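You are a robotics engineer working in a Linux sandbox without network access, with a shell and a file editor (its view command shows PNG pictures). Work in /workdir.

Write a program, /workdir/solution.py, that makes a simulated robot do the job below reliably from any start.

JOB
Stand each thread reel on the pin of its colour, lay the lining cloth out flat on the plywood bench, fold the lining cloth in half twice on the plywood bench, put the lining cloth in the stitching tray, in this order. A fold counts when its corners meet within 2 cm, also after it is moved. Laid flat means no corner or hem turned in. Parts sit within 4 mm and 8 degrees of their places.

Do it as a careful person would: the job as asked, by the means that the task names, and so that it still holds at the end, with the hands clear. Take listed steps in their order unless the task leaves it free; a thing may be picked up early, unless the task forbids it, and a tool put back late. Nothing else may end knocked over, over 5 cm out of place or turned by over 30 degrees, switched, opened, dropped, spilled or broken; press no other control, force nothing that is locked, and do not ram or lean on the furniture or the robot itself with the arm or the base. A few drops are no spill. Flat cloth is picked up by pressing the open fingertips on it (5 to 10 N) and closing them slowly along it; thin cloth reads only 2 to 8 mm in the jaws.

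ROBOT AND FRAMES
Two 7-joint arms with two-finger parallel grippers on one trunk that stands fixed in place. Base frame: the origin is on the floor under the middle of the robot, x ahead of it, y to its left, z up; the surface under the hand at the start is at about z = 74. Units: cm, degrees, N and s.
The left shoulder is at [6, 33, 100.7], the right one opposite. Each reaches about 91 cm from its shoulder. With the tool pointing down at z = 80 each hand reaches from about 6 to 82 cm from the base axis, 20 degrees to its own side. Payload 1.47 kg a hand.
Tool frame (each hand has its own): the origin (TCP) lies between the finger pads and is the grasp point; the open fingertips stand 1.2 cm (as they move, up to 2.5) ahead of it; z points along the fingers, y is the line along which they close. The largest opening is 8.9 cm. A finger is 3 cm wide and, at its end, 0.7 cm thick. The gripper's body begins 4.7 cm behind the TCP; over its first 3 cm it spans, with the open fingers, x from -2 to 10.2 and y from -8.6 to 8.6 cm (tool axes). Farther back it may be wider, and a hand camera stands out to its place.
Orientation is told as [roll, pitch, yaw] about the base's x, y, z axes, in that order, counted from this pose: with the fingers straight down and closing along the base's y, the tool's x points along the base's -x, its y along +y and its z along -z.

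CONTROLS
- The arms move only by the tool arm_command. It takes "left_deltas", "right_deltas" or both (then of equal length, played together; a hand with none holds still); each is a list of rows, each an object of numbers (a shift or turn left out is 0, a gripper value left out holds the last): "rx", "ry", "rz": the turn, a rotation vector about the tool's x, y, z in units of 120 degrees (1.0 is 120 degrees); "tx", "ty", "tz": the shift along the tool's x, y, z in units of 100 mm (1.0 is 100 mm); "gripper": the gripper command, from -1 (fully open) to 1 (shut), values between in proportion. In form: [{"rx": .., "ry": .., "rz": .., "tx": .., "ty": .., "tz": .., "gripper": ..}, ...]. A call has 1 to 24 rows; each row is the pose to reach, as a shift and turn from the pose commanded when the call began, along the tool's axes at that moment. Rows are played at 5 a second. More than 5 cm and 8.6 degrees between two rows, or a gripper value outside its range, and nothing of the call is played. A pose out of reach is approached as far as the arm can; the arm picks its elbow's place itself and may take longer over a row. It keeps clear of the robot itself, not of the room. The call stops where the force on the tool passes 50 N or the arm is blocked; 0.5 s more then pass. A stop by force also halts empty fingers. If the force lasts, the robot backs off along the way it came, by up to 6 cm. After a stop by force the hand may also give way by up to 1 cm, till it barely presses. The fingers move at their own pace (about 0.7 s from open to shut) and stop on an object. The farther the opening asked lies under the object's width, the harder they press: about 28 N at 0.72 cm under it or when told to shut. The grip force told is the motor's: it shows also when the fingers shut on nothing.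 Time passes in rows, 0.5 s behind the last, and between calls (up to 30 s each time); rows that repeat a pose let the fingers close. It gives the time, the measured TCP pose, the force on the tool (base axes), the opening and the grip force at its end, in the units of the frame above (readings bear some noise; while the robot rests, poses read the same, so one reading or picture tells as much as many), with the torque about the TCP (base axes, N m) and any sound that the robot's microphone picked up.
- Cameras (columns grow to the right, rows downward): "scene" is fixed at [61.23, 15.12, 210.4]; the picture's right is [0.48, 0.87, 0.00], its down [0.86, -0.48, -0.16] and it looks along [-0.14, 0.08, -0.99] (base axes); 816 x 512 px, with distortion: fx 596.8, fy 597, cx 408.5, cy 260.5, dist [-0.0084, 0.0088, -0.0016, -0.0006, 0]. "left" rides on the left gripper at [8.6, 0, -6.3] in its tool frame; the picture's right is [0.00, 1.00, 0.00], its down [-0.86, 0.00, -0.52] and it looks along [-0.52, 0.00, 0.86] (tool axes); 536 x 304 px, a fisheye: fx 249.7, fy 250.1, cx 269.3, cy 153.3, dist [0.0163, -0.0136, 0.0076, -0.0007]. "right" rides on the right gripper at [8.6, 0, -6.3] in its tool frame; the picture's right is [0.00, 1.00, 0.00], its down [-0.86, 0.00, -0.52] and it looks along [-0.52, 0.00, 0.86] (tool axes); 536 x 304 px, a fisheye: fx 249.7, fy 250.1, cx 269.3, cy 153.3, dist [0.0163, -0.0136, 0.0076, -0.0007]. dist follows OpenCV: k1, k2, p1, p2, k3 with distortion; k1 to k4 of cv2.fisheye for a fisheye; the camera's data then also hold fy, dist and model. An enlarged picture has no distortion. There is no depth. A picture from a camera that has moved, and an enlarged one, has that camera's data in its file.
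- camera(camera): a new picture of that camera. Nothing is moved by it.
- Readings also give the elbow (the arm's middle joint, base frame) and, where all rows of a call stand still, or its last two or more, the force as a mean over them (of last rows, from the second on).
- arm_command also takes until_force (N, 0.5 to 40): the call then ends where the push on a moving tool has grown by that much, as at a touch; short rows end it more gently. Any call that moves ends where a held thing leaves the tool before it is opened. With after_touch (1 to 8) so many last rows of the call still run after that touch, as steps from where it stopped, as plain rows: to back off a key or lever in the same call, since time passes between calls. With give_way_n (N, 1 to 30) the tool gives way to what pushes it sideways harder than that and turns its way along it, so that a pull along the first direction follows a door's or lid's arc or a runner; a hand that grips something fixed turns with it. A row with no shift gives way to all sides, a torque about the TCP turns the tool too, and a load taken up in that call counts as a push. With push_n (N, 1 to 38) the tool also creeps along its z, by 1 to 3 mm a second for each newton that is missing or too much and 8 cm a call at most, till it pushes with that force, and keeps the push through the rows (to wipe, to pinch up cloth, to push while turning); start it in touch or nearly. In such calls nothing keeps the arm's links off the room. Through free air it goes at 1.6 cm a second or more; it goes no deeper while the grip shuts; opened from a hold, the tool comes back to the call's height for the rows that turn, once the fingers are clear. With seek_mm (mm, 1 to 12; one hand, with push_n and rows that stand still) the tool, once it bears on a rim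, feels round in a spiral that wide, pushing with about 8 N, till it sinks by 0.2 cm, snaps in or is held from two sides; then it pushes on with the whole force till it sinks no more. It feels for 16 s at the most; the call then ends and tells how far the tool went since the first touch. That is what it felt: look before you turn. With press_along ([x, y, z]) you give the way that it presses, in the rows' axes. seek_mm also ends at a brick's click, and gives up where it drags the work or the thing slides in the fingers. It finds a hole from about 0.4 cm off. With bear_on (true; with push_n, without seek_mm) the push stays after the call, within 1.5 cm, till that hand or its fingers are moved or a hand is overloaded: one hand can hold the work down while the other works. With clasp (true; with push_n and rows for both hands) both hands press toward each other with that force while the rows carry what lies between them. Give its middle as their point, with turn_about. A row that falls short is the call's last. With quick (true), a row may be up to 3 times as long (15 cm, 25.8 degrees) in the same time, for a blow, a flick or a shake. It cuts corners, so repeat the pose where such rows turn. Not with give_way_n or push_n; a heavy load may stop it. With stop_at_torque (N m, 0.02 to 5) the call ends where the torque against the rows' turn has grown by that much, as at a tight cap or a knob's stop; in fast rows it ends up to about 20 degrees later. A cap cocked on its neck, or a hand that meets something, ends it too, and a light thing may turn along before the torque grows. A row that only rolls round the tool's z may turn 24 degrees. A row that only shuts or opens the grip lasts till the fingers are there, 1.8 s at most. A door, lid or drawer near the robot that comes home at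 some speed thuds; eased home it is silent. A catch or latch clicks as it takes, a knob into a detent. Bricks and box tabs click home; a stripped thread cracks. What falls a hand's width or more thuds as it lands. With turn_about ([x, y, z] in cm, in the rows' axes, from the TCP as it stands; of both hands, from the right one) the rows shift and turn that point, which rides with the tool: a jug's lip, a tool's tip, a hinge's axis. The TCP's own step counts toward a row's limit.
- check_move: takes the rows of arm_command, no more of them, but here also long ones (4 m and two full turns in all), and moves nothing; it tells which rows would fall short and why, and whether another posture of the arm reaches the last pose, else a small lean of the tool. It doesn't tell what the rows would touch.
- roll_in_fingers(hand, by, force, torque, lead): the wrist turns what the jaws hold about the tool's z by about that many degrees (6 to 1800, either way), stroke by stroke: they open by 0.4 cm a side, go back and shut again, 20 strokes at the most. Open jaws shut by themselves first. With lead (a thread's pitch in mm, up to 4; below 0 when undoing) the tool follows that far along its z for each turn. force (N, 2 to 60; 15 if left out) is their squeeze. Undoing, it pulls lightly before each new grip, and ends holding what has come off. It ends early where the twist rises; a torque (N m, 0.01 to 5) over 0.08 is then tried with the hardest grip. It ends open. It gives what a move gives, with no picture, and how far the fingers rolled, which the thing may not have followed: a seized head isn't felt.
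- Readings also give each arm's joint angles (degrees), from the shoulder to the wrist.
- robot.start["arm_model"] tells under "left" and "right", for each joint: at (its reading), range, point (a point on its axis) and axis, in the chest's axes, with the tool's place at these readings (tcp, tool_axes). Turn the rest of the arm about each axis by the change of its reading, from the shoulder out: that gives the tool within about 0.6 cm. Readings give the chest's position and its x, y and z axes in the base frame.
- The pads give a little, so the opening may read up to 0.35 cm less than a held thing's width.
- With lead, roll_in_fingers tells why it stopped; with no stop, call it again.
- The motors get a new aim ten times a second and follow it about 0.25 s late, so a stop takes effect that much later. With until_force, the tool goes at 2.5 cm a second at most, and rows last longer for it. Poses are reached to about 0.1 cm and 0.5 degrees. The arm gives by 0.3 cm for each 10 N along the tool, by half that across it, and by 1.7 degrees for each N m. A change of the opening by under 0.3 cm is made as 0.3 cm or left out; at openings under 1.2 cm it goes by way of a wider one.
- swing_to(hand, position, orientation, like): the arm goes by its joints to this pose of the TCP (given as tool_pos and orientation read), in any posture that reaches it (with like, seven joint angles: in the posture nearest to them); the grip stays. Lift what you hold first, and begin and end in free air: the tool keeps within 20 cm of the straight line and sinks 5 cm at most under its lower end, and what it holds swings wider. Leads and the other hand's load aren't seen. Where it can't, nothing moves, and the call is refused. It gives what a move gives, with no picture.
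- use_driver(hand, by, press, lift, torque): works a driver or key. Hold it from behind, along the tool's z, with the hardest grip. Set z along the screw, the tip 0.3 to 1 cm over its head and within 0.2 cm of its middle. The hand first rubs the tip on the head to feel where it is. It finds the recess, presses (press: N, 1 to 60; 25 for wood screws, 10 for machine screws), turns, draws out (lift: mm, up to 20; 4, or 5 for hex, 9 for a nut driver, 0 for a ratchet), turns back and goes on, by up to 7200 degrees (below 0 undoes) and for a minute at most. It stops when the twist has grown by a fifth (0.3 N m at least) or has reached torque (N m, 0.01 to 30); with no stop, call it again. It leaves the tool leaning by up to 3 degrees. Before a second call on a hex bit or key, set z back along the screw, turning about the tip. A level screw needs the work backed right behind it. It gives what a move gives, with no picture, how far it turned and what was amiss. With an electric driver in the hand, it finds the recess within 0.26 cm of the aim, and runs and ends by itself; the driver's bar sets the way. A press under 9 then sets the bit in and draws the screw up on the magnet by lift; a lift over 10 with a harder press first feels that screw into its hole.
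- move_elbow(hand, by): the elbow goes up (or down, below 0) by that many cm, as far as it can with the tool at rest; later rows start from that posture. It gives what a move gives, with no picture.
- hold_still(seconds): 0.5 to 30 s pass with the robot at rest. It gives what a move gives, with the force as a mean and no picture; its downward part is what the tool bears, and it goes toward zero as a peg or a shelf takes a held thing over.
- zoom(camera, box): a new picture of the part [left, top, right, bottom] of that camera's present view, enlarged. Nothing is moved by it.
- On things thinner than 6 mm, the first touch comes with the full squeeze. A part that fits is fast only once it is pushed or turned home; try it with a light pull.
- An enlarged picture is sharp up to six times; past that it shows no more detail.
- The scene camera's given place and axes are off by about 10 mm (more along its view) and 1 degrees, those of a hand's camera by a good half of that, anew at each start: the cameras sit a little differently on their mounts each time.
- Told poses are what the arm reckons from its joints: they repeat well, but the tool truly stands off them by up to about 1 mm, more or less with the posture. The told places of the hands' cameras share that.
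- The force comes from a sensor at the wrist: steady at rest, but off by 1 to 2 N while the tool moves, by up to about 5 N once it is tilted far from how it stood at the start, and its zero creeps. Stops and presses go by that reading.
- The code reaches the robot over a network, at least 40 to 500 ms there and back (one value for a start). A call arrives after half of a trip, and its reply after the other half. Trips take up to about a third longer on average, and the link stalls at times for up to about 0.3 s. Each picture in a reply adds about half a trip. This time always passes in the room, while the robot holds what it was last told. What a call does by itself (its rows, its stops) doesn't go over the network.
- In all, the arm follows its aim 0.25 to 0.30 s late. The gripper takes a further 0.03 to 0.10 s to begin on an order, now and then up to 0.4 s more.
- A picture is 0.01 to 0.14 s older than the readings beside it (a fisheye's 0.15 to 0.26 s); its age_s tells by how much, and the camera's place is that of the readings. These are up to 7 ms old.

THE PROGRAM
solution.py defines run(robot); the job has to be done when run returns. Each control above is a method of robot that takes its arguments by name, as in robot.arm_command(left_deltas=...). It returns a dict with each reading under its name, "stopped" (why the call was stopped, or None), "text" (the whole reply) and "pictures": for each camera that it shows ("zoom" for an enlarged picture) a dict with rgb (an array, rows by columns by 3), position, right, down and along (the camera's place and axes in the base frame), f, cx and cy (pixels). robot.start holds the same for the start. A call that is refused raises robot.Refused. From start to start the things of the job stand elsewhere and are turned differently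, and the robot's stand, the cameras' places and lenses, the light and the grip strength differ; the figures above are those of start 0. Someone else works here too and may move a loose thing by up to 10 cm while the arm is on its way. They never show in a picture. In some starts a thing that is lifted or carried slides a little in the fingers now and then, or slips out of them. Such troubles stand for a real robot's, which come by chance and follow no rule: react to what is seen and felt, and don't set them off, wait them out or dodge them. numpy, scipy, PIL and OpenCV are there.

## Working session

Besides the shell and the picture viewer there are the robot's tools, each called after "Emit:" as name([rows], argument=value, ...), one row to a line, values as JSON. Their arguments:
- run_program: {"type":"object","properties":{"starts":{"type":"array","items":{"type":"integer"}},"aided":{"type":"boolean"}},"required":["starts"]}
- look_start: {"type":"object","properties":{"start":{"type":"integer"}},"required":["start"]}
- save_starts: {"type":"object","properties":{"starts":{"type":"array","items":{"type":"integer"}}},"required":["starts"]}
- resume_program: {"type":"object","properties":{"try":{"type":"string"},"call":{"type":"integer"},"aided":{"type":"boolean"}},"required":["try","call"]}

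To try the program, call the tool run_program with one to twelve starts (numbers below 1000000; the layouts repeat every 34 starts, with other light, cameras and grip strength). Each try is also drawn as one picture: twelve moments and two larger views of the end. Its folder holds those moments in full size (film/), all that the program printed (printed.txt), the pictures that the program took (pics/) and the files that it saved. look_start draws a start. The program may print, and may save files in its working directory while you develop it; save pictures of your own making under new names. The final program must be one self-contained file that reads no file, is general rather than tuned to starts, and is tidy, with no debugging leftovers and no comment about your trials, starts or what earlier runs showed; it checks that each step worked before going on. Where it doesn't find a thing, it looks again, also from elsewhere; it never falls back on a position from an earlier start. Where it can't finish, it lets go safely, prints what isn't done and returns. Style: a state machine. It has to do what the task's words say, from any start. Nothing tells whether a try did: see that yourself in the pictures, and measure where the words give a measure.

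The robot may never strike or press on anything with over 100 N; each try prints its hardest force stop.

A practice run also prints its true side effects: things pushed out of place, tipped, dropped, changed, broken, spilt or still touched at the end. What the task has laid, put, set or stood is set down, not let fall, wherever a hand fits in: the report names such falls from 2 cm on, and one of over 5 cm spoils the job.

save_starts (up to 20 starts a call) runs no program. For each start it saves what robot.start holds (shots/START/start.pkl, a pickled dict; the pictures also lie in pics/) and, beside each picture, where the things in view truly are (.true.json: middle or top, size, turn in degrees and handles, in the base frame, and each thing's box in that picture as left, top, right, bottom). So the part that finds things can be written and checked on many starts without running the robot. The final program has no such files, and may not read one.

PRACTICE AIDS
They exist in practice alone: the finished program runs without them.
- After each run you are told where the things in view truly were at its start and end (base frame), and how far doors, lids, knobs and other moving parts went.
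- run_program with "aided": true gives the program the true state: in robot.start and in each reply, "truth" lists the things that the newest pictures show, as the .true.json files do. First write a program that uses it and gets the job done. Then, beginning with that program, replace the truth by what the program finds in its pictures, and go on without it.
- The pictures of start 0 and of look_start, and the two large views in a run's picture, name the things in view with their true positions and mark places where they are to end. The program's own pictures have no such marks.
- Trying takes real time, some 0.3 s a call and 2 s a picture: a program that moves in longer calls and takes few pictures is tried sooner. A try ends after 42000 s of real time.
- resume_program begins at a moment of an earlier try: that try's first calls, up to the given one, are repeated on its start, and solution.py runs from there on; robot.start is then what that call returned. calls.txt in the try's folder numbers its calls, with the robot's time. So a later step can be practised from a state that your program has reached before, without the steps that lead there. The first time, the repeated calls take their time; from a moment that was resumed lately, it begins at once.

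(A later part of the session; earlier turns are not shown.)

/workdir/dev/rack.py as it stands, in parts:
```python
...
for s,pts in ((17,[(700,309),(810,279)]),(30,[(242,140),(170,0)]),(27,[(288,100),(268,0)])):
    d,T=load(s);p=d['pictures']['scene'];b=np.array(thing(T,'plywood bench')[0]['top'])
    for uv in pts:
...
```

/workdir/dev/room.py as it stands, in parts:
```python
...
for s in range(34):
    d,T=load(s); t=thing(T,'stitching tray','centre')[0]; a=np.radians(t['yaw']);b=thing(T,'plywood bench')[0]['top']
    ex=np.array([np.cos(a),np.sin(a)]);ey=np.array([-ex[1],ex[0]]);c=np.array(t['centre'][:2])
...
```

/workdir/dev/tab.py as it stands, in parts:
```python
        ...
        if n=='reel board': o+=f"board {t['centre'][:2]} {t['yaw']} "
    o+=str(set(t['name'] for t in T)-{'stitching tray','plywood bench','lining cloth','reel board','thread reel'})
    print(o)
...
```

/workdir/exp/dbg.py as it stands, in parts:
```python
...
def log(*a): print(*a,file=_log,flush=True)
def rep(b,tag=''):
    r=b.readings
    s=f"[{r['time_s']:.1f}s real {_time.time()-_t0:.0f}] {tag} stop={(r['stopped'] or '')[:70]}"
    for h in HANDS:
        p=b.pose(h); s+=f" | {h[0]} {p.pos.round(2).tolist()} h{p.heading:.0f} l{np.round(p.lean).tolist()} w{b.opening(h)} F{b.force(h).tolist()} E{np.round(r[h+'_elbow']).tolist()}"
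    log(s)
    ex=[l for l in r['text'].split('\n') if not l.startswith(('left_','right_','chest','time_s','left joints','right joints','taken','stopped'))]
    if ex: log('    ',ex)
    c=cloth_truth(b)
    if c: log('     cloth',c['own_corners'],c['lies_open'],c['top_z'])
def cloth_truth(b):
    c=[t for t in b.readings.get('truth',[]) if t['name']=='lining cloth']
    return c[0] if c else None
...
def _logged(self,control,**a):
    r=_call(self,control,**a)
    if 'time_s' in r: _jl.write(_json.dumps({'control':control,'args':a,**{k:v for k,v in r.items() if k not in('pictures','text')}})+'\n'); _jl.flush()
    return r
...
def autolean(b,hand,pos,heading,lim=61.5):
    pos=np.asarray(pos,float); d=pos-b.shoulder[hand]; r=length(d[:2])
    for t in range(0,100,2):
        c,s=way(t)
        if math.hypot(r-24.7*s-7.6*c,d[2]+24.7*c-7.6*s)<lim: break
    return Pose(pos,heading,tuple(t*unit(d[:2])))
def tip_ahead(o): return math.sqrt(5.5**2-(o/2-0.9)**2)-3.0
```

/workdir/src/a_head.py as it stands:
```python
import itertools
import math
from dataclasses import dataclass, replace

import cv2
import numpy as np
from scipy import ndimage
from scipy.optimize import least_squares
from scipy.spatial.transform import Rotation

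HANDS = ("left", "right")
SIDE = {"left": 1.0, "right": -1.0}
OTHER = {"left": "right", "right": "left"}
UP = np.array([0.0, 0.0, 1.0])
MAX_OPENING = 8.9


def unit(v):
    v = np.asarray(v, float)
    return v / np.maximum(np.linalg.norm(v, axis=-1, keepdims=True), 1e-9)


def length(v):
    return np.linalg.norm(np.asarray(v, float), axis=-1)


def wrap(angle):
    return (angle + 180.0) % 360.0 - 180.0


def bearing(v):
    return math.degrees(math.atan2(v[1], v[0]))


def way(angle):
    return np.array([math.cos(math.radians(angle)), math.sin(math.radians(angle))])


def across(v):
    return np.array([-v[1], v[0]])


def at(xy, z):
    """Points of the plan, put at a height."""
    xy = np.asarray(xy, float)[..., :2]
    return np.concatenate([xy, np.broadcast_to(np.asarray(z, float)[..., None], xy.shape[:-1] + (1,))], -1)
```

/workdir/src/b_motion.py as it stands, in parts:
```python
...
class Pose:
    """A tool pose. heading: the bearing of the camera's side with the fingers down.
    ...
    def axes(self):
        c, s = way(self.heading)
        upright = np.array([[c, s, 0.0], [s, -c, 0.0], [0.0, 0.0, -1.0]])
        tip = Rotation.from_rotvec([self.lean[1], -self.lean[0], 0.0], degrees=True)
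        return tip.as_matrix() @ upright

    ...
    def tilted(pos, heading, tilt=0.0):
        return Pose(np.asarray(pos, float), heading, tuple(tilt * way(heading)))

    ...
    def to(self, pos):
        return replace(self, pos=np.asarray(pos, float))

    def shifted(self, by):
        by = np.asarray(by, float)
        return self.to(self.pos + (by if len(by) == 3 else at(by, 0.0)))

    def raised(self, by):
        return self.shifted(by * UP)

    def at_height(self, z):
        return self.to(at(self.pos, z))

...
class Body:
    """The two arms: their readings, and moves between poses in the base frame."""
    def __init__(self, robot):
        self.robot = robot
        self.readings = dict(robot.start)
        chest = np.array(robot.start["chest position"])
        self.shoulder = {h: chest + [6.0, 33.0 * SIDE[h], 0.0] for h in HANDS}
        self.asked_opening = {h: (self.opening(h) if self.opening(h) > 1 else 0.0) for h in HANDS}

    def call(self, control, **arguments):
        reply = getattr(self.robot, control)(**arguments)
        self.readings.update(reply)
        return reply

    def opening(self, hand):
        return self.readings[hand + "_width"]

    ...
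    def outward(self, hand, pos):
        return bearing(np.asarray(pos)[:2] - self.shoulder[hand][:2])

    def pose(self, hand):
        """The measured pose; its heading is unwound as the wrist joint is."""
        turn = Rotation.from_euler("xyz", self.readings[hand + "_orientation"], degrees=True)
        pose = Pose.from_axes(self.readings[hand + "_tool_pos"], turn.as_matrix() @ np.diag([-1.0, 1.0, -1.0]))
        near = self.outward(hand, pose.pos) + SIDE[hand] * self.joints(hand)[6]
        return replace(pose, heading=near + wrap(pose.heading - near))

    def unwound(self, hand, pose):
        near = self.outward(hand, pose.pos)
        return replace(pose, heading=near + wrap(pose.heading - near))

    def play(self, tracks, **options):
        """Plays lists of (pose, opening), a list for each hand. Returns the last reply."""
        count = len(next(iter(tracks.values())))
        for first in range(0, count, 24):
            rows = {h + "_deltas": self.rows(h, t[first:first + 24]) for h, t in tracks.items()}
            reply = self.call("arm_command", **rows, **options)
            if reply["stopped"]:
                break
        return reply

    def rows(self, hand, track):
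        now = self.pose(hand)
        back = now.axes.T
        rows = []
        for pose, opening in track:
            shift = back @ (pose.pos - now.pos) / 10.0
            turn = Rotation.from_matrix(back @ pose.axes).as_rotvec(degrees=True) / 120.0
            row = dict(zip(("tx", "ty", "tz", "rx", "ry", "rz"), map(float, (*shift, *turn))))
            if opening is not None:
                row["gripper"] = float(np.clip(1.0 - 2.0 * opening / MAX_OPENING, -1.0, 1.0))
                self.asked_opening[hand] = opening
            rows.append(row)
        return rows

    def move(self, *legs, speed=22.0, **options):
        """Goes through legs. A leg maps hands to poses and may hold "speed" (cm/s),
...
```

View /workdir/tmp/a.png

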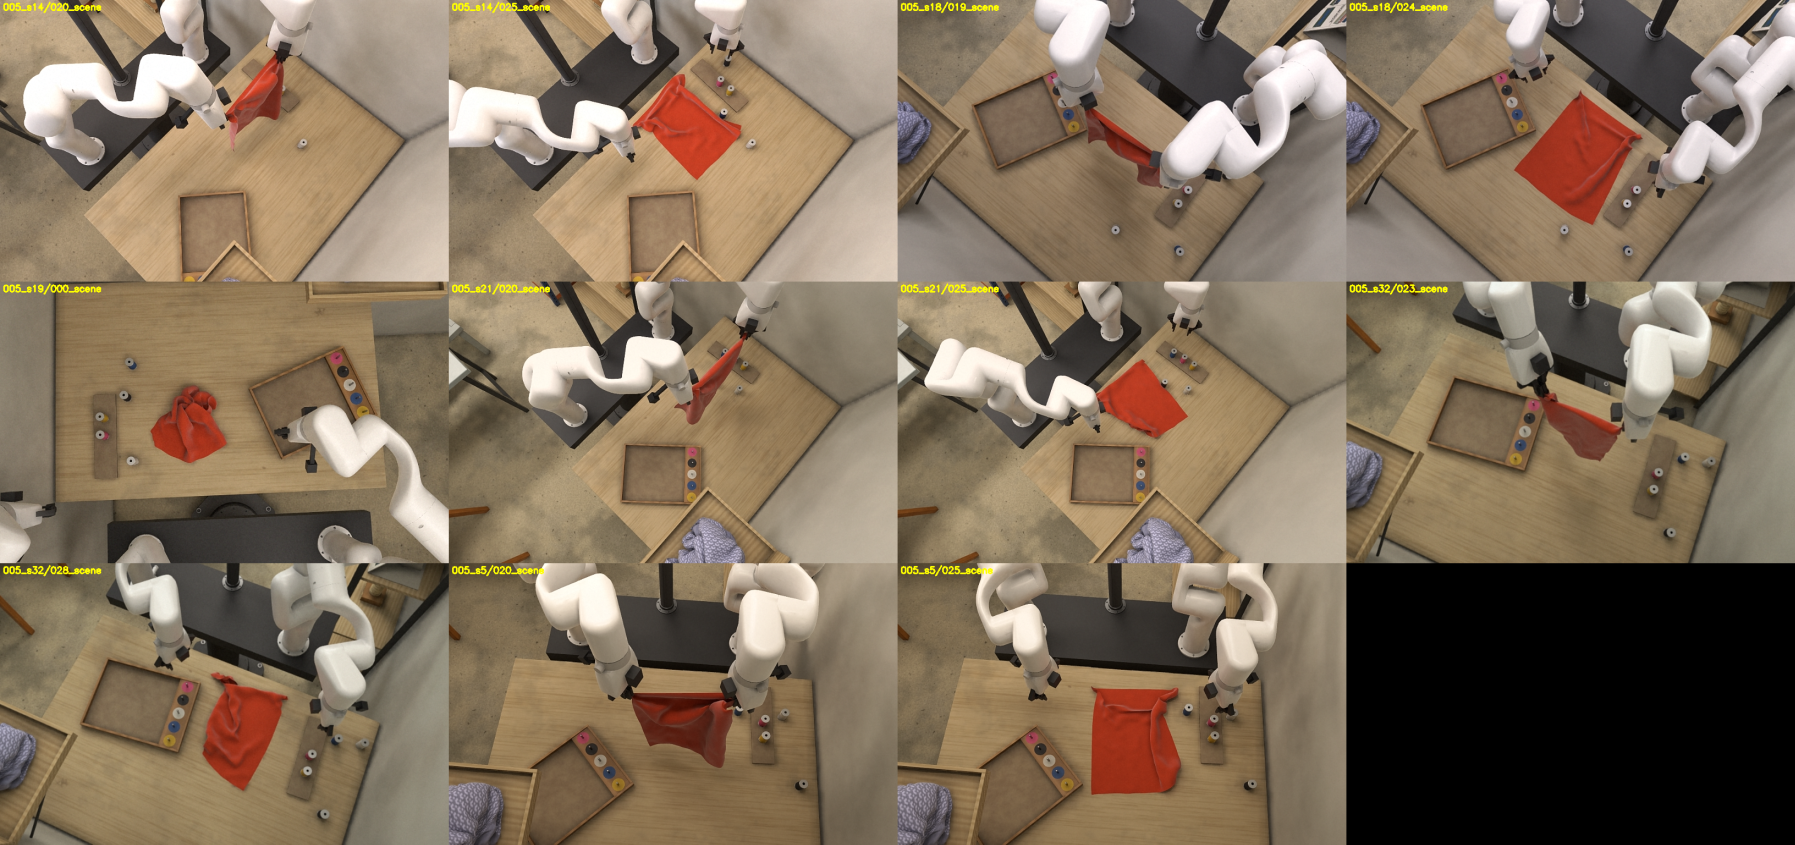

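View /workdir/tmp/b.png

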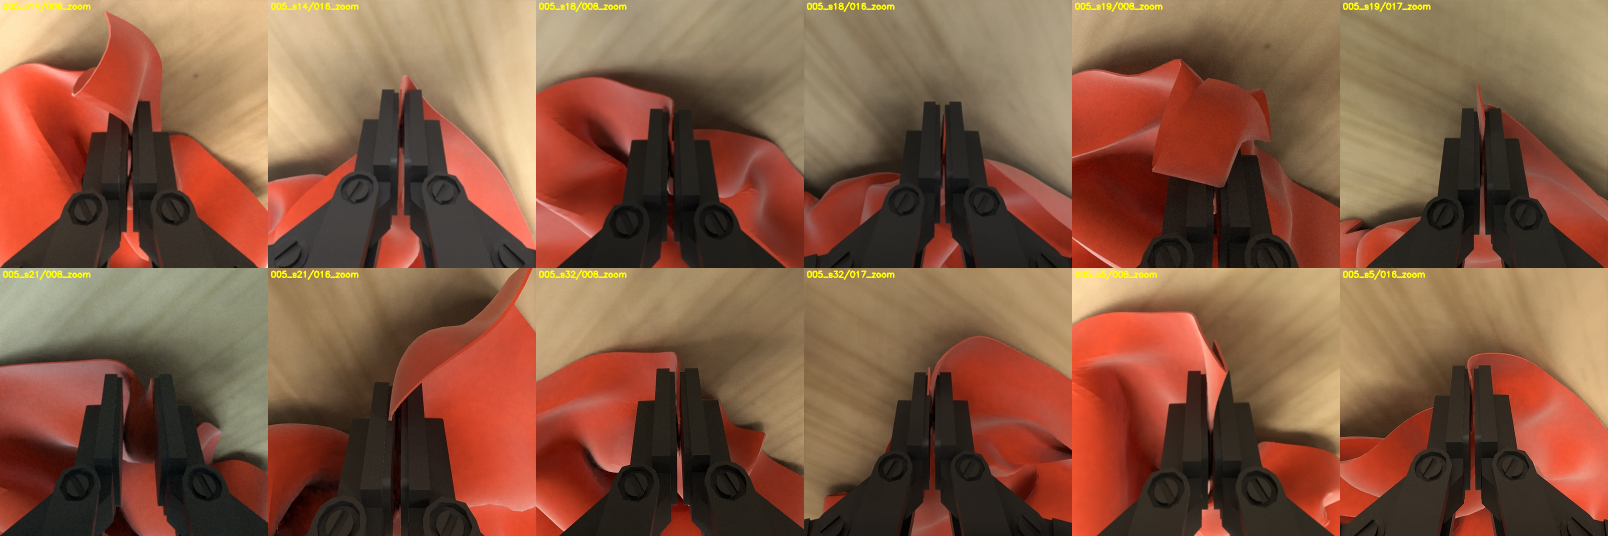

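```bash
cd /workdir && python3 - <<'E'
s=open('src/b_motion.py').read()
old=s[s.index("        count = len(next(iter(tracks.values())))"):s.index("        rows = []\n")]
new='''        count = len(next(iter(tracks.values())))
        for first in range(0, count, 24):
            rows = {h + "_deltas": self.rows(h, t[first - 1][0] if first else self.pose(h), t[first:first + 24])
                    for h, t in tracks.items()}
            reply = self.call("arm_command", **rows, **options)
            if reply["stopped"]:
                break
        return reply

    def rows(self, hand, now, track):
        back = now.axes.T
'''
open('src/b_motion.py','w').write(s.replace(old,new))
E
cat >> exp/dbg.py <<'E'
def zoom_scene(b,cam,pts):
    c=(np.array(pts,float)-cam['position'])@np.array([cam['right'],cam['down'],cam['along']]).T
    uv=c[:,:2]/c[:,2:]*cam['f']+[cam['cx'],cam['cy']]
    lo=np.maximum(uv.min(0),0);hi=np.minimum(uv.max(0),[816,512])
    return b.call('zoom',camera='scene',box=[int(v) for v in (*lo,*hi)])
def look_cloth(b,cam):
    c=cloth_truth(b); P=np.array(c['corners']+c['own_corners'])
    return zoom_scene(b,cam,[p+[i*6,j*6,0] for p in P for i in(-1,1) for j in(-1,1)])
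E
cat > exp/e3.py <<'E'
import os
VAR=[(3,-1,3,True),(4.5,-1,4.5,True),(3,-1,1,False),(4.5,.7,4.5,False),(3,-1,3,False),(2,-1,2,False)]
def pinch(b,specs,push):
    # specs: hand -> (edge point, inward dir, heading, inner, outer, end)
    G={};op={}
    for h,(e,d,hd,i,o,end) in specs.items():
        op[h]=i-o; G[h]=autolean(b,h,at(e+d*(i+o)/2,77),hd,63.5)
    b.move({**{h:G[h].at_height(86) for h in G},'open':op},{h:G[h].at_height(75+tip_ahead(op[h])) for h in G},dict({h:G[h].at_height(74+tip_ahead(op[h])) for h in G},speed=3)); rep(b,'down')
    n=10; tr={}
    for h,(e,d,hd,i,o,end) in specs.items():
        tr[h]=[]
        for t in list(np.linspace(0,1,n+1))+[1]:
            w=op[h]*(1-t); z=b.pose(h).pos[2] if push else 73.95+tip_ahead(w)
            tr[h].append((b.unwound(h,G[h].to(at(e+d*((i+o)/2*(1-t)+end*t),z))),w))
    b.play(tr,**({'push_n':7} if push else {})); rep(b,'pinch')
    b.move({h:b.pose(h).raised(2) for h in G},speed=10); rep(b,'lift')
    for h in G: b.robot.zoom(camera=h,box=[170,104,370,304])
    ok={h:b.opening(h)>0.05 for h in G}; log('RESULT',{h:specs[h][3:] for h in G},push,{h:b.opening(h) for h in G})
    return ok
def corners(b): return np.array(cloth_truth(b)['own_corners'])[:,:2]
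def head(b,h,p,d,pref):
    return min((bearing(d)+90,bearing(d)-90),key=lambda a:abs(wrap(a-pref)))
def take_edge(b,ks,V):
    todo=list(HANDS); got={}
    for extra in (0,1.5,3):
        oc=corners(b); cen=np.array(cloth_truth(b)['centre'][:2]); sp={}
        for h in todo:
            c=oc[ks[h]]; u=unit(oc[ks[OTHER[h]]]-c); d=across(u); d*=np.sign(d@(cen-c))
            sp[h]=(c+2*u,d,head(b,h,c,d,-90*SIDE[h]),V[0]+extra,V[1],V[2]+extra); got[h]=V[0]+extra
        ok=pinch(b,sp,V[3]); todo=[h for h in todo if not ok[h]]
        if not todo: break
    return got
def take_heap(b,ks):
    for h in HANDS:
        for ins in (2.5,4):
            oc=corners(b); cen=np.array(cloth_truth(b)['centre'][:2]); d=unit(cen-oc[ks[h]]); p=oc[ks[h]]+ins*d
            hd=b.outward(h,p)+np.clip(wrap(bearing(-d)-b.outward(h,p)),-150,150)
            if pinch(b,{h:(p,across(way(hd)),hd,3.5,-3.5,0)},False)[h]: break
        if h=='left': b.move({h:b.pose(h).shifted([0,7,3])})
def away(b): b.move({'left':Pose.tilted([42,28,98],-20),'right':Pose.tilted([40,-32,98],0)},quick=True,speed=40)
def run(robot):
    b=Body(robot); cam=robot.start['pictures']['scene']; log(os.getcwd())
    vi=int(abs(cam['position'][0])*100)%6
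    import re
    m=re.search(r'start(\d+)',os.getcwd())
    if m: vi=int(m.group(1))//34%6
    V=VAR[vi]; log('VARIANT',vi,V)
    reel=min(t['centre'][1] for t in robot.start['truth'] if t['name']=='thread reel'); yc=reel-22
    tray=[t for t in robot.start['truth'] if t['name']=='stitching tray' and 'top' in t][0]
    x0=[t for t in robot.start['truth'] if t['name']=='plywood bench'][0]['top'][0]-39.5
    b.move({'left':Pose.tilted([45,25,100],60),'right':Pose.tilted([40,-20,100],0)},quick=True,speed=40)
    for cyc in range(4):
        ks={'left':3,'right':2} if cyc%2==0 else {'left':0,'right':1}
        oc=corners(b)
        if length(oc[ks['left']]-oc[ks['right']])>33: take_edge(b,ks,V); hd=-90
        else: take_heap(b,ks); hd=90
        def both(x,z,w): return {'left':autolean(b,'left',[x,yc+w/2,z],hd),'right':autolean(b,'right',[x,yc-w/2,z],-hd)}
        w=min(max(length(b.pose('left').pos-b.pose('right').pos)-2,23),31)
        b.move(both(50,98,w),both(50,124,w)); rep(b,'up')
        b.move(both(50,124,38),speed=2.5,until_force=2); rep(b,'stretch')
        w=length(b.pose('left').pos-b.pose('right').pos)-.7
        xe=x0+4
        b.move(dict(both(xe+48,120,w),wait=.4),both(xe+5,79,w),dict(both(xe,76.9,w),speed=10)); rep(b,'laid')
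        b.move(dict(both(xe-3,76.9,w),open={'left':7,'right':7},speed=5),both(xe-3,84,w),both(36,92,w)); away(b); rep(b,'free')
        look_cloth(b,cam); log('LAID',cloth_truth(b))
        if cloth_truth(b)['lies_open']>.95: break
    else: return
    oc=corners(b); far=np.argsort(-oc[:,0]); ks=dict(zip(HANDS,sorted(far[:2],key=lambda k:-oc[k,1]))); kn=dict(zip(HANDS,sorted(far[2:],key=lambda k:-oc[k,1])))
    got=take_edge(b,ks,V)
    def arc(hands,goal):
        P={h:b.pose(h) for h in hands}; legs=[]
        for t,zz in((.15,.2),(.35,.36),(.55,.38),(.75,.24),(.9,.1)):
            legs.append({h:P[h].to(at(P[h].pos[:2]*(1-t)+goal(h)*t,77+zz*length(goal(h)-P[h].pos[:2]))) for h in hands})
        b.move(*legs,speed=14); rep(b,'arc')
        E={h:P[h].to(at(goal(h),77.2)) for h in hands}; d={h:unit(goal(h)-P[h].pos[:2]) for h in hands}
        b.move(E,speed=8); rep(b,'over')
        for h in hands: robot.camera(camera=h)
        b.move(dict({h:E[h].shifted(3.5*d[h]) for h in hands},open={h:7.5 for h in hands},speed=5),{h:E[h].shifted(3.5*d[h]).raised(8) for h in hands}); rep(b,'open')
        for h in hands: robot.camera(camera=h)
        away(b); look_cloth(b,cam)
    d=unit(oc[kn['left']]-oc[ks['left']])
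    def goal(h):
        oc=corners(b); return oc[kn[h]]+2*unit(oc[kn[OTHER[h]]]-oc[kn[h]])-d*got[h]
    arc(HANDS,goal); oc=corners(b); log('FOLD1',[(oc[ks[h]]-oc[kn[h]]).round(1).tolist() for h in HANDS],cloth_truth(b))
    h='right'
    for extra in (.5,2):
        oc=corners(b); u=unit(oc[kn['left']]-oc[kn['right']]); n=across(-u)
        e=oc[kn['right']]+n*8.5; ins=V[0]+extra
        if pinch(b,{h:(e,u,bearing(n),ins,V[1]-.5,V[2]+extra)},V[3])[h]: break
    arc([h],lambda h:corners(b)[kn['left']]+n*8.5-u*ins); oc=corners(b); log('FOLD2',(oc-oc[kn['left']]).round(1).tolist(),cloth_truth(b))
    e=oc[kn['left']]+n*8
    pinch(b,{h:(e,-u,bearing(n),V[0]+1.5,-2,V[2]+1.5)},V[3])
    P=b.pose(h); c=np.array(tray['top'][:2]); a=min((tray['yaw']+90*k for k in range(4)),key=lambda a:abs(wrap(a-135))); v=way(a)
    def T(s,z): return autolean(b,h,at(c+v*s,z),a-90,63)
    b.move({h:P.shifted(at(-u*8,13))},{h:P.shifted(at(-u*12,26))},{h:T(-10,104),'wait':.4},speed=14); rep(b,'hang'); robot.camera(camera='scene')
    b.move({h:T(-10,95)},{h:T(5,78)},speed=10); rep(b,'in')
    b.move({h:T(7,78),'open':{h:7},'speed':4},{h:T(7,90)}); away(b); look_cloth(b,cam)
    oc=corners(b); log('TRAY',(oc-oc[kn['left']]).round(1).tolist(),cloth_truth(b))
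E
cat src/a_head.py src/b_motion.py exp/dbg.py exp/e3.py > solution.py; python3 -m py_compile solution.py
```

```text
(no output)
```

Emit:
run_program(starts=[25,59,93,127,161,195,9,43,77,124,158,192], aided=true)

```text
start 25: the program crashed; ended at 158 s after 58 calls; force stops 0; side effects: lining is still touched; picture: runs/006_start25/film.png
truly, at the start (base frame, cm): stitching tray middle [61.5, -39.6, 76.7], turned -100.0 degrees; thread reel middle [65.5, 43.1, 76.8], turned -119.0 degrees; thread reel middle [56.0, 47.1, 76.8], turned -56.0 degrees; thread reel middle [42.3, 35.7, 77.7], turned -94.0 degrees; thread reel middle [48.4, 35.2, 77.7], turned -94.0 degrees; thread reel middle [35.4, 23.5, 76.8], turned 75.0 degrees; lining cloth middle [44.4, 5.8, 76.2], its own corners [[48.8, 7.6, 74.1], [51.1, -2.8, 77.3], [35.4, -4.2, 74.1], [36.7, 20.6, 74.1]], 28% lying open; plywood bench top [59.5, -4.3, 74.0], turned -90.0 degrees; stitching tray top [58.1, -39.0, 74.5], turned -100.0 degrees; reel board middle [42.3, 35.7, 74.4], turned -94.0 degrees
truly, at the end (base frame, cm): stitching tray middle [61.5, -39.6, 76.7], turned -100.0 degrees; thread reel middle [65.5, 43.1, 76.8], turned -119.0 degrees; thread reel middle [56.0, 47.1, 76.8], turned -56.0 degrees; thread reel middle [42.3, 35.7, 77.7], turned -94.0 degrees; thread reel middle [48.4, 35.2, 77.7], turned -94.0 degrees; thread reel middle [35.6, 25.3, 76.8], turned 119.0 degrees; lining cloth middle [34.2, 7.9, 76.0], its own corners [[41.5, 12.5, 76.0], [45.8, 6.9, 74.1], [30.7, -10.2, 74.8], [16.8, 14.1, 77.8]], 31% lying open; plywood bench top [59.5, -4.3, 74.0], turned -90.0 degrees; stitching tray top [58.1, -39.0, 74.5], turned -100.0 degrees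; reel board middle [42.3, 35.7, 74.4], turned -94.0 degrees
Traceback (most recent call last):
  File "solution.py", line 274, in run
    else: take_heap(b,ks); hd=90
          ~~~~~~~~~^^^^^^
  File "solution.py", line 256, in take_heap
    if pinch(b,{h:(p,across(way(hd)),hd,3.5,-3.5,0)},False)[h]: break
       ~~~~~^^^^^^^^^^^^^^^^^^^^^^^^^^^^^^^^^^^^^^^^^^^^^^^
  File "solution.py", line 233, in pinch
    b.play(tr,**({'push_n':7} if push else {})); rep(b,'pinch')
    ~~~~~~^^^^^^^^^^^^^^^^^^^^^^^^^^^^^^^^^^^^^
  File "solution.py", line 142, in play
    reply = self.call("arm_command", **rows, **options)
  File "solution.py", line 200, in _logged
    r=_call(self,control,**a)
  File "solution.py", line 109, in call
    reply = getattr(self.robot, control)(**arguments)
Refused: row 1 steps farther than a row can; nothing moved

start 59: the program crashed; ended at 129 s after 44 calls; force stops 0; side effects: lining is still touched; picture: runs/006_start59/film.png
truly, at the start (base frame, cm): stitching tray middle [61.5, -39.6, 76.7], turned -100.0 degrees; thread reel middle [65.5, 43.1, 76.8], turned -119.0 degrees; thread reel middle [56.0, 47.1, 76.8], turned -56.0 degrees; thread reel middle [42.3, 35.7, 77.7], turned -94.0 degrees; thread reel middle [48.4, 35.2, 77.7], turned -94.0 degrees; thread reel middle [35.4, 23.5, 76.8], turned 75.0 degrees; lining cloth middle [44.4, 5.8, 76.2], its own corners [[48.8, 7.6, 74.1], [51.1, -2.8, 77.3], [35.4, -4.2, 74.1], [36.7, 20.6, 74.1]], 28% lying open; plywood bench top [59.5, -4.3, 74.0], turned -90.0 degrees; stitching tray top [58.1, -39.0, 74.5], turned -100.0 degrees; reel board middle [42.3, 35.7, 74.4], turned -94.0 degrees
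truly, at the end (base frame, cm): stitching tray middle [61.5, -39.6, 76.7], turned -100.0 degrees; thread reel middle [65.5, 43.1, 76.8], turned -119.0 degrees; thread reel middle [56.0, 47.1, 76.8], turned -56.0 degrees; thread reel middle [42.3, 35.7, 77.7], turned -94.0 degrees; thread reel middle [48.4, 35.2, 77.7], turned -94.0 degrees; thread reel middle [34.6, 25.8, 76.8], turned 101.0 degrees; lining cloth middle [38.0, -11.6, 76.4], its own corners [[38.9, -22.8, 74.1], [45.6, -10.0, 83.0], [56.8, -9.1, 80.5], [49.4, -8.5, 82.2]], 22% lying open; plywood bench top [59.5, -4.3, 74.0], turned -90.0 degrees; stitching tray top [58.1, -39.0, 74.5], turned -100.0 degrees
Traceback (most recent call last):
  File "solution.py", line 274, in run
    else: take_heap(b,ks); hd=90
          ~~~~~~~~~^^^^^^
  File "solution.py", line 256, in take_heap
    if pinch(b,{h:(p,across(way(hd)),hd,3.5,-3.5,0)},False)[h]: break
       ~~~~~^^^^^^^^^^^^^^^^^^^^^^^^^^^^^^^^^^^^^^^^^^^^^^^
  File "solution.py", line 233, in pinch
    b.play(tr,**({'push_n':7} if push else {})); rep(b,'pinch')
    ~~~~~~^^^^^^^^^^^^^^^^^^^^^^^^^^^^^^^^^^^^^
  File "solution.py", line 142, in play
    reply = self.call("arm_command", **rows, **options)
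  File "solution.py", line 200, in _logged
    r=_call(self,control,**a)
  File "solution.py", line 109, in call
    reply = getattr(self.robot, control)(**arguments)
Refused: row 1 steps farther than a row can; nothing moved

start 93: the program crashed; ended at 75 s after 27 calls; force stops 0; side effects: lining is still touched; picture: runs/006_start93/film.png
truly, at the start (base frame, cm): stitching tray middle [61.5, -39.6, 76.7], turned -100.0 degrees; thread reel middle [65.5, 43.1, 76.8], turned -119.0 degrees; thread reel middle [56.0, 47.1, 76.8], turned -56.0 degrees; thread reel middle [42.3, 35.7, 77.7], turned -94.0 degrees; thread reel middle [48.4, 35.2, 77.7], turned -94.0 degrees; thread reel middle [35.4, 23.5, 76.8], turned 75.0 degrees; lining cloth middle [44.4, 5.8, 76.2], its own corners [[48.8, 7.6, 74.1], [51.1, -2.8, 77.3], [35.4, -4.2, 74.1], [36.7, 20.6, 74.1]], 28% lying open; plywood bench top [59.5, -4.3, 74.0], turned -90.0 degrees; stitching tray top [58.1, -39.0, 74.5], turned -100.0 degrees; reel board middle [42.3, 35.7, 74.4], turned -94.0 degrees
truly, at the end (base frame, cm): stitching tray middle [61.5, -39.6, 76.7], turned -100.0 degrees; thread reel middle [65.5, 43.1, 76.8], turned -119.0 degrees; thread reel middle [56.0, 47.1, 76.8], turned -56.0 degrees; thread reel middle [42.3, 35.7, 77.7], turned -94.0 degrees; thread reel middle [48.4, 35.2, 77.7], turned -94.0 degrees; thread reel middle [34.5, 25.9, 76.8], turned 108.0 degrees; lining cloth middle [47.0, -10.9, 75.9], its own corners [[65.2, -5.8, 76.1], [52.7, -5.5, 74.1], [27.9, -18.7, 74.4], [55.9, -9.6, 77.9]], 32% lying open; plywood bench top [59.5, -4.3, 74.0], turned -90.0 degrees; stitching tray top [58.1, -39.0, 74.5], turned -100.0 degrees
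Traceback (most recent call last):
  File "solution.py", line 274, in run
    else: take_heap(b,ks); hd=90
          ~~~~~~~~~^^^^^^
  File "solution.py", line 256, in take_heap
    if pinch(b,{h:(p,across(way(hd)),hd,3.5,-3.5,0)},False)[h]: break
       ~~~~~^^^^^^^^^^^^^^^^^^^^^^^^^^^^^^^^^^^^^^^^^^^^^^^
  File "solution.py", line 233, in pinch
    b.play(tr,**({'push_n':7} if push else {})); rep(b,'pinch')
    ~~~~~~^^^^^^^^^^^^^^^^^^^^^^^^^^^^^^^^^^^^^
  File "solution.py", line 142, in play
    reply = self.call("arm_command", **rows, **options)
  File "solution.py", line 200, in _logged
    r=_call(self,control,**a)
  File "solution.py", line 109, in call
    reply = getattr(self.robot, control)(**arguments)
Refused: row 1 steps farther than a row can; nothing moved

start 127: the program crashed; ended at 110 s after 42 calls; force stops 1, the hardest at 50 N; side effects: lining is still touched; picture: runs/006_start127/film.png
truly, at the start (base frame, cm): stitching tray middle [61.5, -39.6, 76.7], turned -100.0 degrees; thread reel middle [65.5, 43.1, 76.8], turned -119.0 degrees; thread reel middle [56.0, 47.1, 76.8], turned -56.0 degrees; thread reel middle [42.3, 35.7, 77.7], turned -94.0 degrees; thread reel middle [48.4, 35.2, 77.7], turned -94.0 degrees; thread reel middle [35.4, 23.5, 76.8], turned 75.0 degrees; lining cloth middle [44.4, 5.8, 76.2], its own corners [[48.8, 7.6, 74.1], [51.1, -2.8, 77.3], [35.4, -4.2, 74.1], [36.7, 20.6, 74.1]], 28% lying open; plywood bench top [59.5, -4.3, 74.0], turned -90.0 degrees; stitching tray top [58.1, -39.0, 74.5], turned -100.0 degrees; reel board middle [42.3, 35.7, 74.4], turned -94.0 degrees
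truly, at the end (base frame, cm): stitching tray middle [61.5, -39.6, 76.7], turned -100.0 degrees; thread reel middle [65.5, 43.1, 76.8], turned -119.0 degrees; thread reel middle [56.0, 47.1, 76.8], turned -56.0 degrees; thread reel middle [42.3, 35.7, 77.7], turned -94.0 degrees; thread reel middle [48.4, 35.2, 77.7], turned -94.0 degrees; thread reel middle [34.4, 26.0, 76.8], turned 120.0 degrees; lining cloth middle [28.1, -4.4, 75.5], its own corners [[21.8, 13.4, 75.7], [41.6, -10.2, 74.7], [32.0, 0.2, 75.4], [28.2, -19.0, 74.1]], 25% lying open; plywood bench top [59.5, -4.3, 74.0], turned -90.0 degrees; stitching tray top [58.1, -39.0, 74.5], turned -100.0 degrees; reel board middle [42.3, 35.7, 74.4], turned -94.0 degrees
Traceback (most recent call last):
  File "solution.py", line 274, in run
    else: take_heap(b,ks); hd=90
          ~~~~~~~~~^^^^^^
  File "solution.py", line 256, in take_heap
    if pinch(b,{h:(p,across(way(hd)),hd,3.5,-3.5,0)},False)[h]: break
       ~~~~~^^^^^^^^^^^^^^^^^^^^^^^^^^^^^^^^^^^^^^^^^^^^^^^
  File "solution.py", line 233, in pinch
    b.play(tr,**({'push_n':7} if push else {})); rep(b,'pinch')
    ~~~~~~^^^^^^^^^^^^^^^^^^^^^^^^^^^^^^^^^^^^^
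  File "solution.py", line 142, in play
    reply = self.call("arm_command", **rows, **options)
  File "solution.py", line 200, in _logged
    r=_call(self,control,**a)
  File "solution.py", line 109, in call
    reply = getattr(self.robot, control)(**arguments)
Refused: row 1 steps farther than a row can; nothing moved

start 161: the program crashed; ended at 73 s after 26 calls; force stops 0; side effects: lining is still touched; picture: runs/006_start161/film.png
truly, at the start (base frame, cm): stitching tray middle [61.5, -39.6, 76.7], turned -100.0 degrees; thread reel middle [65.5, 43.1, 76.8], turned -119.0 degrees; thread reel middle [56.0, 47.1, 76.8], turned -56.0 degrees; thread reel middle [42.2, 35.7, 77.7], turned -94.0 degrees; thread reel middle [48.4, 35.2, 77.7], turned -94.0 degrees; thread reel middle [35.4, 23.5, 76.8], turned 75.0 degrees; lining cloth middle [44.4, 5.8, 76.2], its own corners [[48.8, 7.6, 74.1], [51.1, -2.8, 77.3], [35.4, -4.2, 74.1], [36.7, 20.6, 74.1]], 28% lying open; plywood bench top [59.5, -4.2, 74.0], turned -90.0 degrees; stitching tray top [58.1, -38.9, 74.5], turned -100.0 degrees; reel board middle [42.2, 35.7, 74.4], turned -94.0 degrees
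truly, at the end (base frame, cm): stitching tray middle [61.5, -39.6, 76.7], turned -100.0 degrees; thread reel middle [65.5, 43.1, 76.8], turned -119.0 degrees; thread reel middle [56.0, 47.1, 76.8], turned -56.0 degrees; thread reel middle [42.2, 35.7, 77.7], turned -94.0 degrees; thread reel middle [48.4, 35.2, 77.7], turned -94.0 degrees; thread reel middle [34.7, 25.3, 76.8], turned 124.0 degrees; lining cloth middle [45.5, -4.9, 75.1], its own corners [[68.0, -0.2, 75.8], [49.4, 1.6, 74.1], [27.3, -13.5, 75.2], [54.7, -8.5, 75.8]], 32% lying open; plywood bench top [59.5, -4.2, 74.0], turned -90.0 degrees; stitching tray top [58.1, -38.9, 74.5], turned -100.0 degrees; reel board middle [42.2, 35.7, 74.4], turned -94.0 degrees
Traceback (most recent call last):
  File "solution.py", line 274, in run
    else: take_heap(b,ks); hd=90
          ~~~~~~~~~^^^^^^
  File "solution.py", line 256, in take_heap
    if pinch(b,{h:(p,across(way(hd)),hd,3.5,-3.5,0)},False)[h]: break
       ~~~~~^^^^^^^^^^^^^^^^^^^^^^^^^^^^^^^^^^^^^^^^^^^^^^^
  File "solution.py", line 233, in pinch
    b.play(tr,**({'push_n':7} if push else {})); rep(b,'pinch')
    ~~~~~~^^^^^^^^^^^^^^^^^^^^^^^^^^^^^^^^^^^^^
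  File "solution.py", line 142, in play
    reply = self.call("arm_command", **rows, **options)
  File "solution.py", line 200, in _logged
    r=_call(self,control,**a)
  File "solution.py", line 109, in call
    reply = getattr(self.robot, control)(**arguments)
Refused: row 1 steps farther than a row can; nothing moved

start 195: the program crashed; ended at 116 s after 44 calls; force stops 0; side effects: lining is still touched; picture: runs/006_start195/film.png
truly, at the start (base frame, cm): stitching tray middle [61.5, -39.6, 76.7], turned -100.0 degrees; thread reel middle [65.5, 43.1, 76.8], turned -119.0 degrees; thread reel middle [56.0, 47.1, 76.8], turned -56.0 degrees; thread reel middle [42.3, 35.7, 77.7], turned -94.0 degrees; thread reel middle [48.4, 35.2, 77.7], turned -94.0 degrees; thread reel middle [35.4, 23.5, 76.8], turned 75.0 degrees; lining cloth middle [44.4, 5.8, 76.2], its own corners [[48.8, 7.6, 74.1], [51.1, -2.8, 77.3], [35.4, -4.2, 74.1], [36.7, 20.6, 74.1]], 28% lying open; plywood bench top [59.5, -4.3, 74.0], turned -90.0 degrees; stitching tray top [58.1, -39.0, 74.5], turned -100.0 degrees; reel board middle [42.3, 35.7, 74.4], turned -94.0 degrees
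truly, at the end (base frame, cm): stitching tray middle [61.5, -39.6, 76.7], turned -100.0 degrees; thread reel middle [65.5, 43.1, 76.8], turned -119.0 degrees; thread reel middle [56.0, 47.1, 76.8], turned -56.0 degrees; thread reel middle [42.3, 35.7, 77.7], turned -94.0 degrees; thread reel middle [48.4, 35.2, 77.7], turned -94.0 degrees; thread reel middle [34.5, 26.5, 76.8], turned 146.0 degrees; lining cloth middle [40.5, -10.3, 76.0], its own corners [[43.2, -22.8, 74.1], [27.8, -15.9, 76.3], [55.9, -3.8, 76.1], [54.0, -2.5, 81.0]], 24% lying open; plywood bench top [59.5, -4.3, 74.0], turned -90.0 degrees; stitching tray top [58.1, -39.0, 74.5], turned -100.0 degrees; reel board middle [42.3, 35.7, 74.4], turned -94.0 degrees
Traceback (most recent call last):
  File "solution.py", line 274, in run
    else: take_heap(b,ks); hd=90
          ~~~~~~~~~^^^^^^
  File "solution.py", line 256, in take_heap
    if pinch(b,{h:(p,across(way(hd)),hd,3.5,-3.5,0)},False)[h]: break
       ~~~~~^^^^^^^^^^^^^^^^^^^^^^^^^^^^^^^^^^^^^^^^^^^^^^^
  File "solution.py", line 233, in pinch
    b.play(tr,**({'push_n':7} if push else {})); rep(b,'pinch')
    ~~~~~~^^^^^^^^^^^^^^^^^^^^^^^^^^^^^^^^^^^^^
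  File "solution.py", line 142, in play
    reply = self.call("arm_command", **rows, **options)
  File "solution.py", line 200, in _logged
    r=_call(self,control,**a)
  File "solution.py", line 109, in call
    reply = getattr(self.robot, control)(**arguments)
Refused: row 1 steps farther than a row can; nothing moved

start 9: the program crashed; ended at 168 s after 58 calls; force stops 0; side effects: lining is still touched; picture: runs/006_start9/film.png
truly, at the start (base frame, cm): stitching tray middle [55.5, -36.1, 76.7], turned 106.0 degrees; thread reel middle [40.3, 48.7, 76.8], turned 136.0 degrees; thread reel middle [60.4, 38.8, 76.8], turned 157.0 degrees; thread reel middle [43.8, 34.9, 77.7], turned -94.0 degrees; thread reel middle [50.0, 34.4, 77.7], turned -94.0 degrees; thread reel middle [37.8, 26.0, 76.8], turned 85.0 degrees; lining cloth middle [52.6, 5.1, 76.2], its own corners [[56.8, 11.5, 74.1], [63.7, 3.3, 74.8], [47.3, -6.2, 74.1], [41.2, 14.5, 74.1]], 27% lying open; plywood bench top [64.5, -4.3, 74.0], turned -90.0 degrees; stitching tray top [58.9, -35.1, 74.5], turned 106.0 degrees; reel board middle [43.8, 34.9, 74.4], turned -94.0 degrees
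truly, at the end (base frame, cm): stitching tray middle [55.5, -36.1, 76.7], turned 106.0 degrees; thread reel middle [40.3, 48.7, 76.8], turned 136.0 degrees; thread reel middle [60.4, 38.8, 76.8], turned 157.0 degrees; thread reel middle [43.8, 34.9, 77.7], turned -94.0 degrees; thread reel middle [50.0, 34.4, 77.7], turned -94.0 degrees; thread reel middle [37.8, 26.0, 76.8], turned 85.0 degrees; lining cloth middle [47.3, -9.5, 75.6], its own corners [[67.2, -5.9, 79.0], [63.7, -4.6, 79.4], [28.6, -5.7, 75.0], [41.5, -17.9, 74.1]], 24% lying open; plywood bench top [64.5, -4.3, 74.0], turned -90.0 degrees; stitching tray top [58.9, -35.1, 74.5], turned 106.0 degrees
Traceback (most recent call last):
  File "solution.py", line 274, in run
    else: take_heap(b,ks); hd=90
          ~~~~~~~~~^^^^^^
  File "solution.py", line 256, in take_heap
    if pinch(b,{h:(p,across(way(hd)),hd,3.5,-3.5,0)},False)[h]: break
       ~~~~~^^^^^^^^^^^^^^^^^^^^^^^^^^^^^^^^^^^^^^^^^^^^^^^
  File "solution.py", line 233, in pinch
    b.play(tr,**({'push_n':7} if push else {})); rep(b,'pinch')
    ~~~~~~^^^^^^^^^^^^^^^^^^^^^^^^^^^^^^^^^^^^^
  File "solution.py", line 142, in play
    reply = self.call("arm_command", **rows, **options)
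  File "solution.py", line 200, in _logged
    r=_call(self,control,**a)
  File "solution.py", line 109, in call
    reply = getattr(self.robot, control)(**arguments)
Refused: row 1 steps farther than a row can; nothing moved

start 43: the program ran to its end; ended at 172 s after 65 calls; force stops 0; side effects: pressed on wallx- with the arm or base; picture: runs/006_start43/film.png
truly, at the start (base frame, cm): stitching tray middle [55.5, -36.1, 76.7], turned 106.0 degrees; thread reel middle [40.3, 48.7, 76.8], turned 136.0 degrees; thread reel middle [60.4, 38.8, 76.8], turned 157.0 degrees; thread reel middle [43.8, 34.9, 77.7], turned -94.0 degrees; thread reel middle [50.0, 34.4, 77.7], turned -94.0 degrees; thread reel middle [37.8, 26.0, 76.8], turned 85.0 degrees; lining cloth middle [52.6, 5.1, 76.2], its own corners [[56.8, 11.5, 74.1], [63.7, 3.3, 74.8], [47.3, -6.2, 74.1], [41.2, 14.5, 74.1]], 27% lying open; plywood bench top [64.5, -4.3, 74.0], turned -90.0 degrees; stitching tray top [58.9, -35.1, 74.5], turned 106.0 degrees; reel board middle [43.8, 34.9, 74.4], turned -94.0 degrees
truly, at the end (base frame, cm): stitching tray middle [55.5, -36.1, 76.7], turned 106.0 degrees; thread reel middle [40.3, 48.7, 76.8], turned 136.0 degrees; thread reel middle [60.4, 38.8, 76.8], turned 157.0 degrees; thread reel middle [43.8, 34.9, 77.7], turned -94.0 degrees; thread reel middle [50.0, 34.4, 77.7], turned -94.0 degrees; thread reel middle [37.8, 26.0, 76.8], turned 85.0 degrees; lining cloth middle [43.8, 4.7, 74.4], its own corners [[26.6, 21.6, 74.5], [30.3, -5.6, 74.1], [66.3, -12.6, 74.1], [56.2, 22.0, 74.1]], 81% lying open; plywood bench top [64.5, -4.3, 74.0], turned -90.0 degrees; stitching tray top [58.9, -35.1, 74.5], turned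 106.0 degrees; reel board middle [43.8, 34.9, 74.4], turned -94.0 degrees

start 77: the program ran to its end; ended at 159 s after 74 calls; force stops 0; side effects: none; picture: runs/006_start77/film.png
truly, at the start (base frame, cm): stitching tray middle [55.5, -36.1, 76.7], turned 106.0 degrees; thread reel middle [40.3, 48.7, 76.8], turned 136.0 degrees; thread reel middle [60.4, 38.8, 76.8], turned 157.0 degrees; thread reel middle [43.8, 34.9, 77.7], turned -94.0 degrees; thread reel middle [50.0, 34.4, 77.7], turned -94.0 degrees; thread reel middle [37.8, 26.0, 76.8], turned 85.0 degrees; lining cloth middle [52.6, 5.1, 76.2], its own corners [[56.8, 11.5, 74.1], [63.7, 3.3, 74.8], [47.3, -6.2, 74.1], [41.2, 14.5, 74.1]], 27% lying open; plywood bench top [64.5, -4.3, 74.0], turned -90.0 degrees; stitching tray top [58.9, -35.1, 74.5], turned 106.0 degrees; reel board middle [43.8, 34.9, 74.4], turned -94.0 degrees
truly, at the end (base frame, cm): stitching tray middle [55.5, -36.1, 76.7], turned 106.0 degrees; thread reel middle [40.3, 48.7, 76.8], turned 136.0 degrees; thread reel middle [60.4, 38.8, 76.8], turned 157.0 degrees; thread reel middle [43.8, 34.9, 77.7], turned -94.0 degrees; thread reel middle [50.0, 34.4, 77.7], turned -94.0 degrees; thread reel middle [37.8, 26.0, 76.8], turned 85.0 degrees; lining cloth middle [61.4, -38.5, 75.3], its own corners [[47.6, -40.8, 74.7], [49.8, -27.8, 74.7], [50.8, -30.9, 74.7], [49.9, -38.5, 74.8]], 28% lying open; plywood bench top [64.5, -4.3, 74.0], turned -90.0 degrees; stitching tray top [58.9, -35.1, 74.5], turned 106.0 degrees; reel board middle [43.8, 34.9, 74.4], turned -94.0 degrees

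start 124: the program ran to its end; ended at 180 s after 69 calls; force stops 0; side effects: none; picture: runs/006_start124/film.png
truly, at the start (base frame, cm): stitching tray middle [53.8, -37.4, 76.7], turned -69.0 degrees; thread reel middle [33.3, 44.3, 76.8], turned 19.0 degrees; thread reel middle [43.1, 45.4, 76.8], turned 151.0 degrees; thread reel middle [43.1, 33.2, 77.7], turned -85.0 degrees; thread reel middle [49.3, 33.7, 77.7], turned -85.0 degrees; thread reel middle [40.0, 23.2, 76.8], turned 30.0 degrees; lining cloth middle [48.4, 7.2, 76.6], its own corners [[52.5, 12.0, 74.1], [59.0, 1.9, 74.9], [43.2, -0.6, 74.1], [41.2, 17.0, 74.1]], 23% lying open; plywood bench top [64.5, -4.3, 74.0], turned -90.0 degrees; stitching tray top [50.5, -38.7, 74.5], turned -69.0 degrees; reel board middle [43.1, 33.2, 74.4], turned -85.0 degrees
truly, at the end (base frame, cm): stitching tray middle [53.8, -37.4, 76.7], turned -69.0 degrees; thread reel middle [33.3, 44.3, 76.8], turned 19.0 degrees; thread reel middle [43.1, 45.4, 76.8], turned 151.0 degrees; thread reel middle [43.1, 33.2, 77.7], turned -85.0 degrees; thread reel middle [49.3, 33.7, 77.7], turned -85.0 degrees; thread reel middle [39.6, 23.5, 76.8], turned 31.0 degrees; lining cloth middle [62.9, 2.2, 75.0], its own corners [[65.1, 21.9, 74.1], [64.6, -12.9, 74.1], [74.9, -15.9, 75.8], [73.6, 19.4, 74.2]], 39% lying open; plywood bench top [64.5, -4.3, 74.0], turned -90.0 degrees; stitching tray top [50.5, -38.7, 74.5], turned -69.0 degrees; reel board middle [43.1, 33.2, 74.4], turned -85.0 degrees

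start 158: the program ran to its end; ended at 137 s after 61 calls; force stops 0; side effects: none; picture: runs/006_start158/film.png
truly, at the start (base frame, cm): stitching tray middle [53.8, -37.4, 76.7], turned -69.0 degrees; thread reel middle [33.3, 44.3, 76.8], turned 19.0 degrees; thread reel middle [43.1, 45.4, 76.8], turned 151.0 degrees; thread reel middle [43.1, 33.2, 77.7], turned -85.0 degrees; thread reel middle [49.3, 33.7, 77.7], turned -85.0 degrees; thread reel middle [40.0, 23.2, 76.8], turned 30.0 degrees; lining cloth middle [48.4, 7.2, 76.6], its own corners [[52.5, 12.0, 74.1], [59.0, 1.9, 74.9], [43.2, -0.6, 74.1], [41.2, 17.0, 74.1]], 23% lying open; plywood bench top [64.5, -4.3, 74.0], turned -90.0 degrees; stitching tray top [50.5, -38.7, 74.5], turned -69.0 degrees; reel board middle [43.1, 33.2, 74.4], turned -85.0 degrees
truly, at the end (base frame, cm): stitching tray middle [53.8, -37.4, 76.7], turned -69.0 degrees; thread reel middle [33.3, 44.3, 76.8], turned 19.0 degrees; thread reel middle [43.1, 45.4, 76.8], turned 151.0 degrees; thread reel middle [43.1, 33.2, 77.7], turned -85.0 degrees; thread reel middle [49.3, 33.7, 77.7], turned -85.0 degrees; thread reel middle [39.8, 23.3, 76.8], turned 32.0 degrees; lining cloth middle [64.2, 0.7, 74.9], its own corners [[56.7, 18.1, 74.1], [57.8, -14.8, 74.1], [77.0, -18.1, 74.5], [76.5, 18.4, 74.1]], 46% lying open; plywood bench top [64.5, -4.3, 74.0], turned -90.0 degrees; stitching tray top [50.5, -38.7, 74.5], turned -69.0 degrees; reel board middle [43.1, 33.2, 74.4], turned -85.0 degrees

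start 192: the program ran to its end; ended at 178 s after 90 calls; force stops 2, the hardest at 63 N; side effects: none; picture: runs/006_start192/film.png
truly, at the start (base frame, cm): stitching tray middle [53.8, -37.4, 76.7], turned -69.0 degrees; thread reel middle [33.3, 44.3, 76.8], turned 19.0 degrees; thread reel middle [43.1, 45.4, 76.8], turned 151.0 degrees; thread reel middle [43.1, 33.2, 77.7], turned -85.0 degrees; thread reel middle [49.3, 33.7, 77.7], turned -85.0 degrees; thread reel middle [40.0, 23.2, 76.8], turned 30.0 degrees; lining cloth middle [48.4, 7.2, 76.6], its own corners [[52.5, 12.0, 74.1], [59.0, 1.9, 74.9], [43.2, -0.6, 74.1], [41.2, 17.0, 74.1]], 23% lying open; plywood bench top [64.5, -4.3, 74.0], turned -90.0 degrees; stitching tray top [50.5, -38.7, 74.5], turned -69.0 degrees; reel board middle [43.1, 33.2, 74.4], turned -85.0 degrees
truly, at the end (base frame, cm): stitching tray middle [53.8, -37.4, 76.7], turned -69.0 degrees; thread reel middle [33.3, 44.3, 76.8], turned 19.0 degrees; thread reel middle [43.1, 45.4, 76.8], turned 151.0 degrees; thread reel middle [43.1, 33.2, 77.7], turned -85.0 degrees; thread reel middle [49.3, 33.7, 77.7], turned -85.0 degrees; thread reel middle [39.8, 23.4, 76.8], turned 32.0 degrees; lining cloth middle [52.8, -42.4, 75.7], its own corners [[40.2, -41.8, 74.7], [44.7, -33.7, 74.7], [42.0, -35.9, 75.1], [38.6, -43.5, 75.1]], 24% lying open; plywood bench top [64.5, -4.3, 74.0], turned -90.0 degrees; stitching tray top [50.5, -38.7, 74.5], turned -69.0 degrees; reel board middle [43.1, 33.2, 74.4], turned -85.0 degrees
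```

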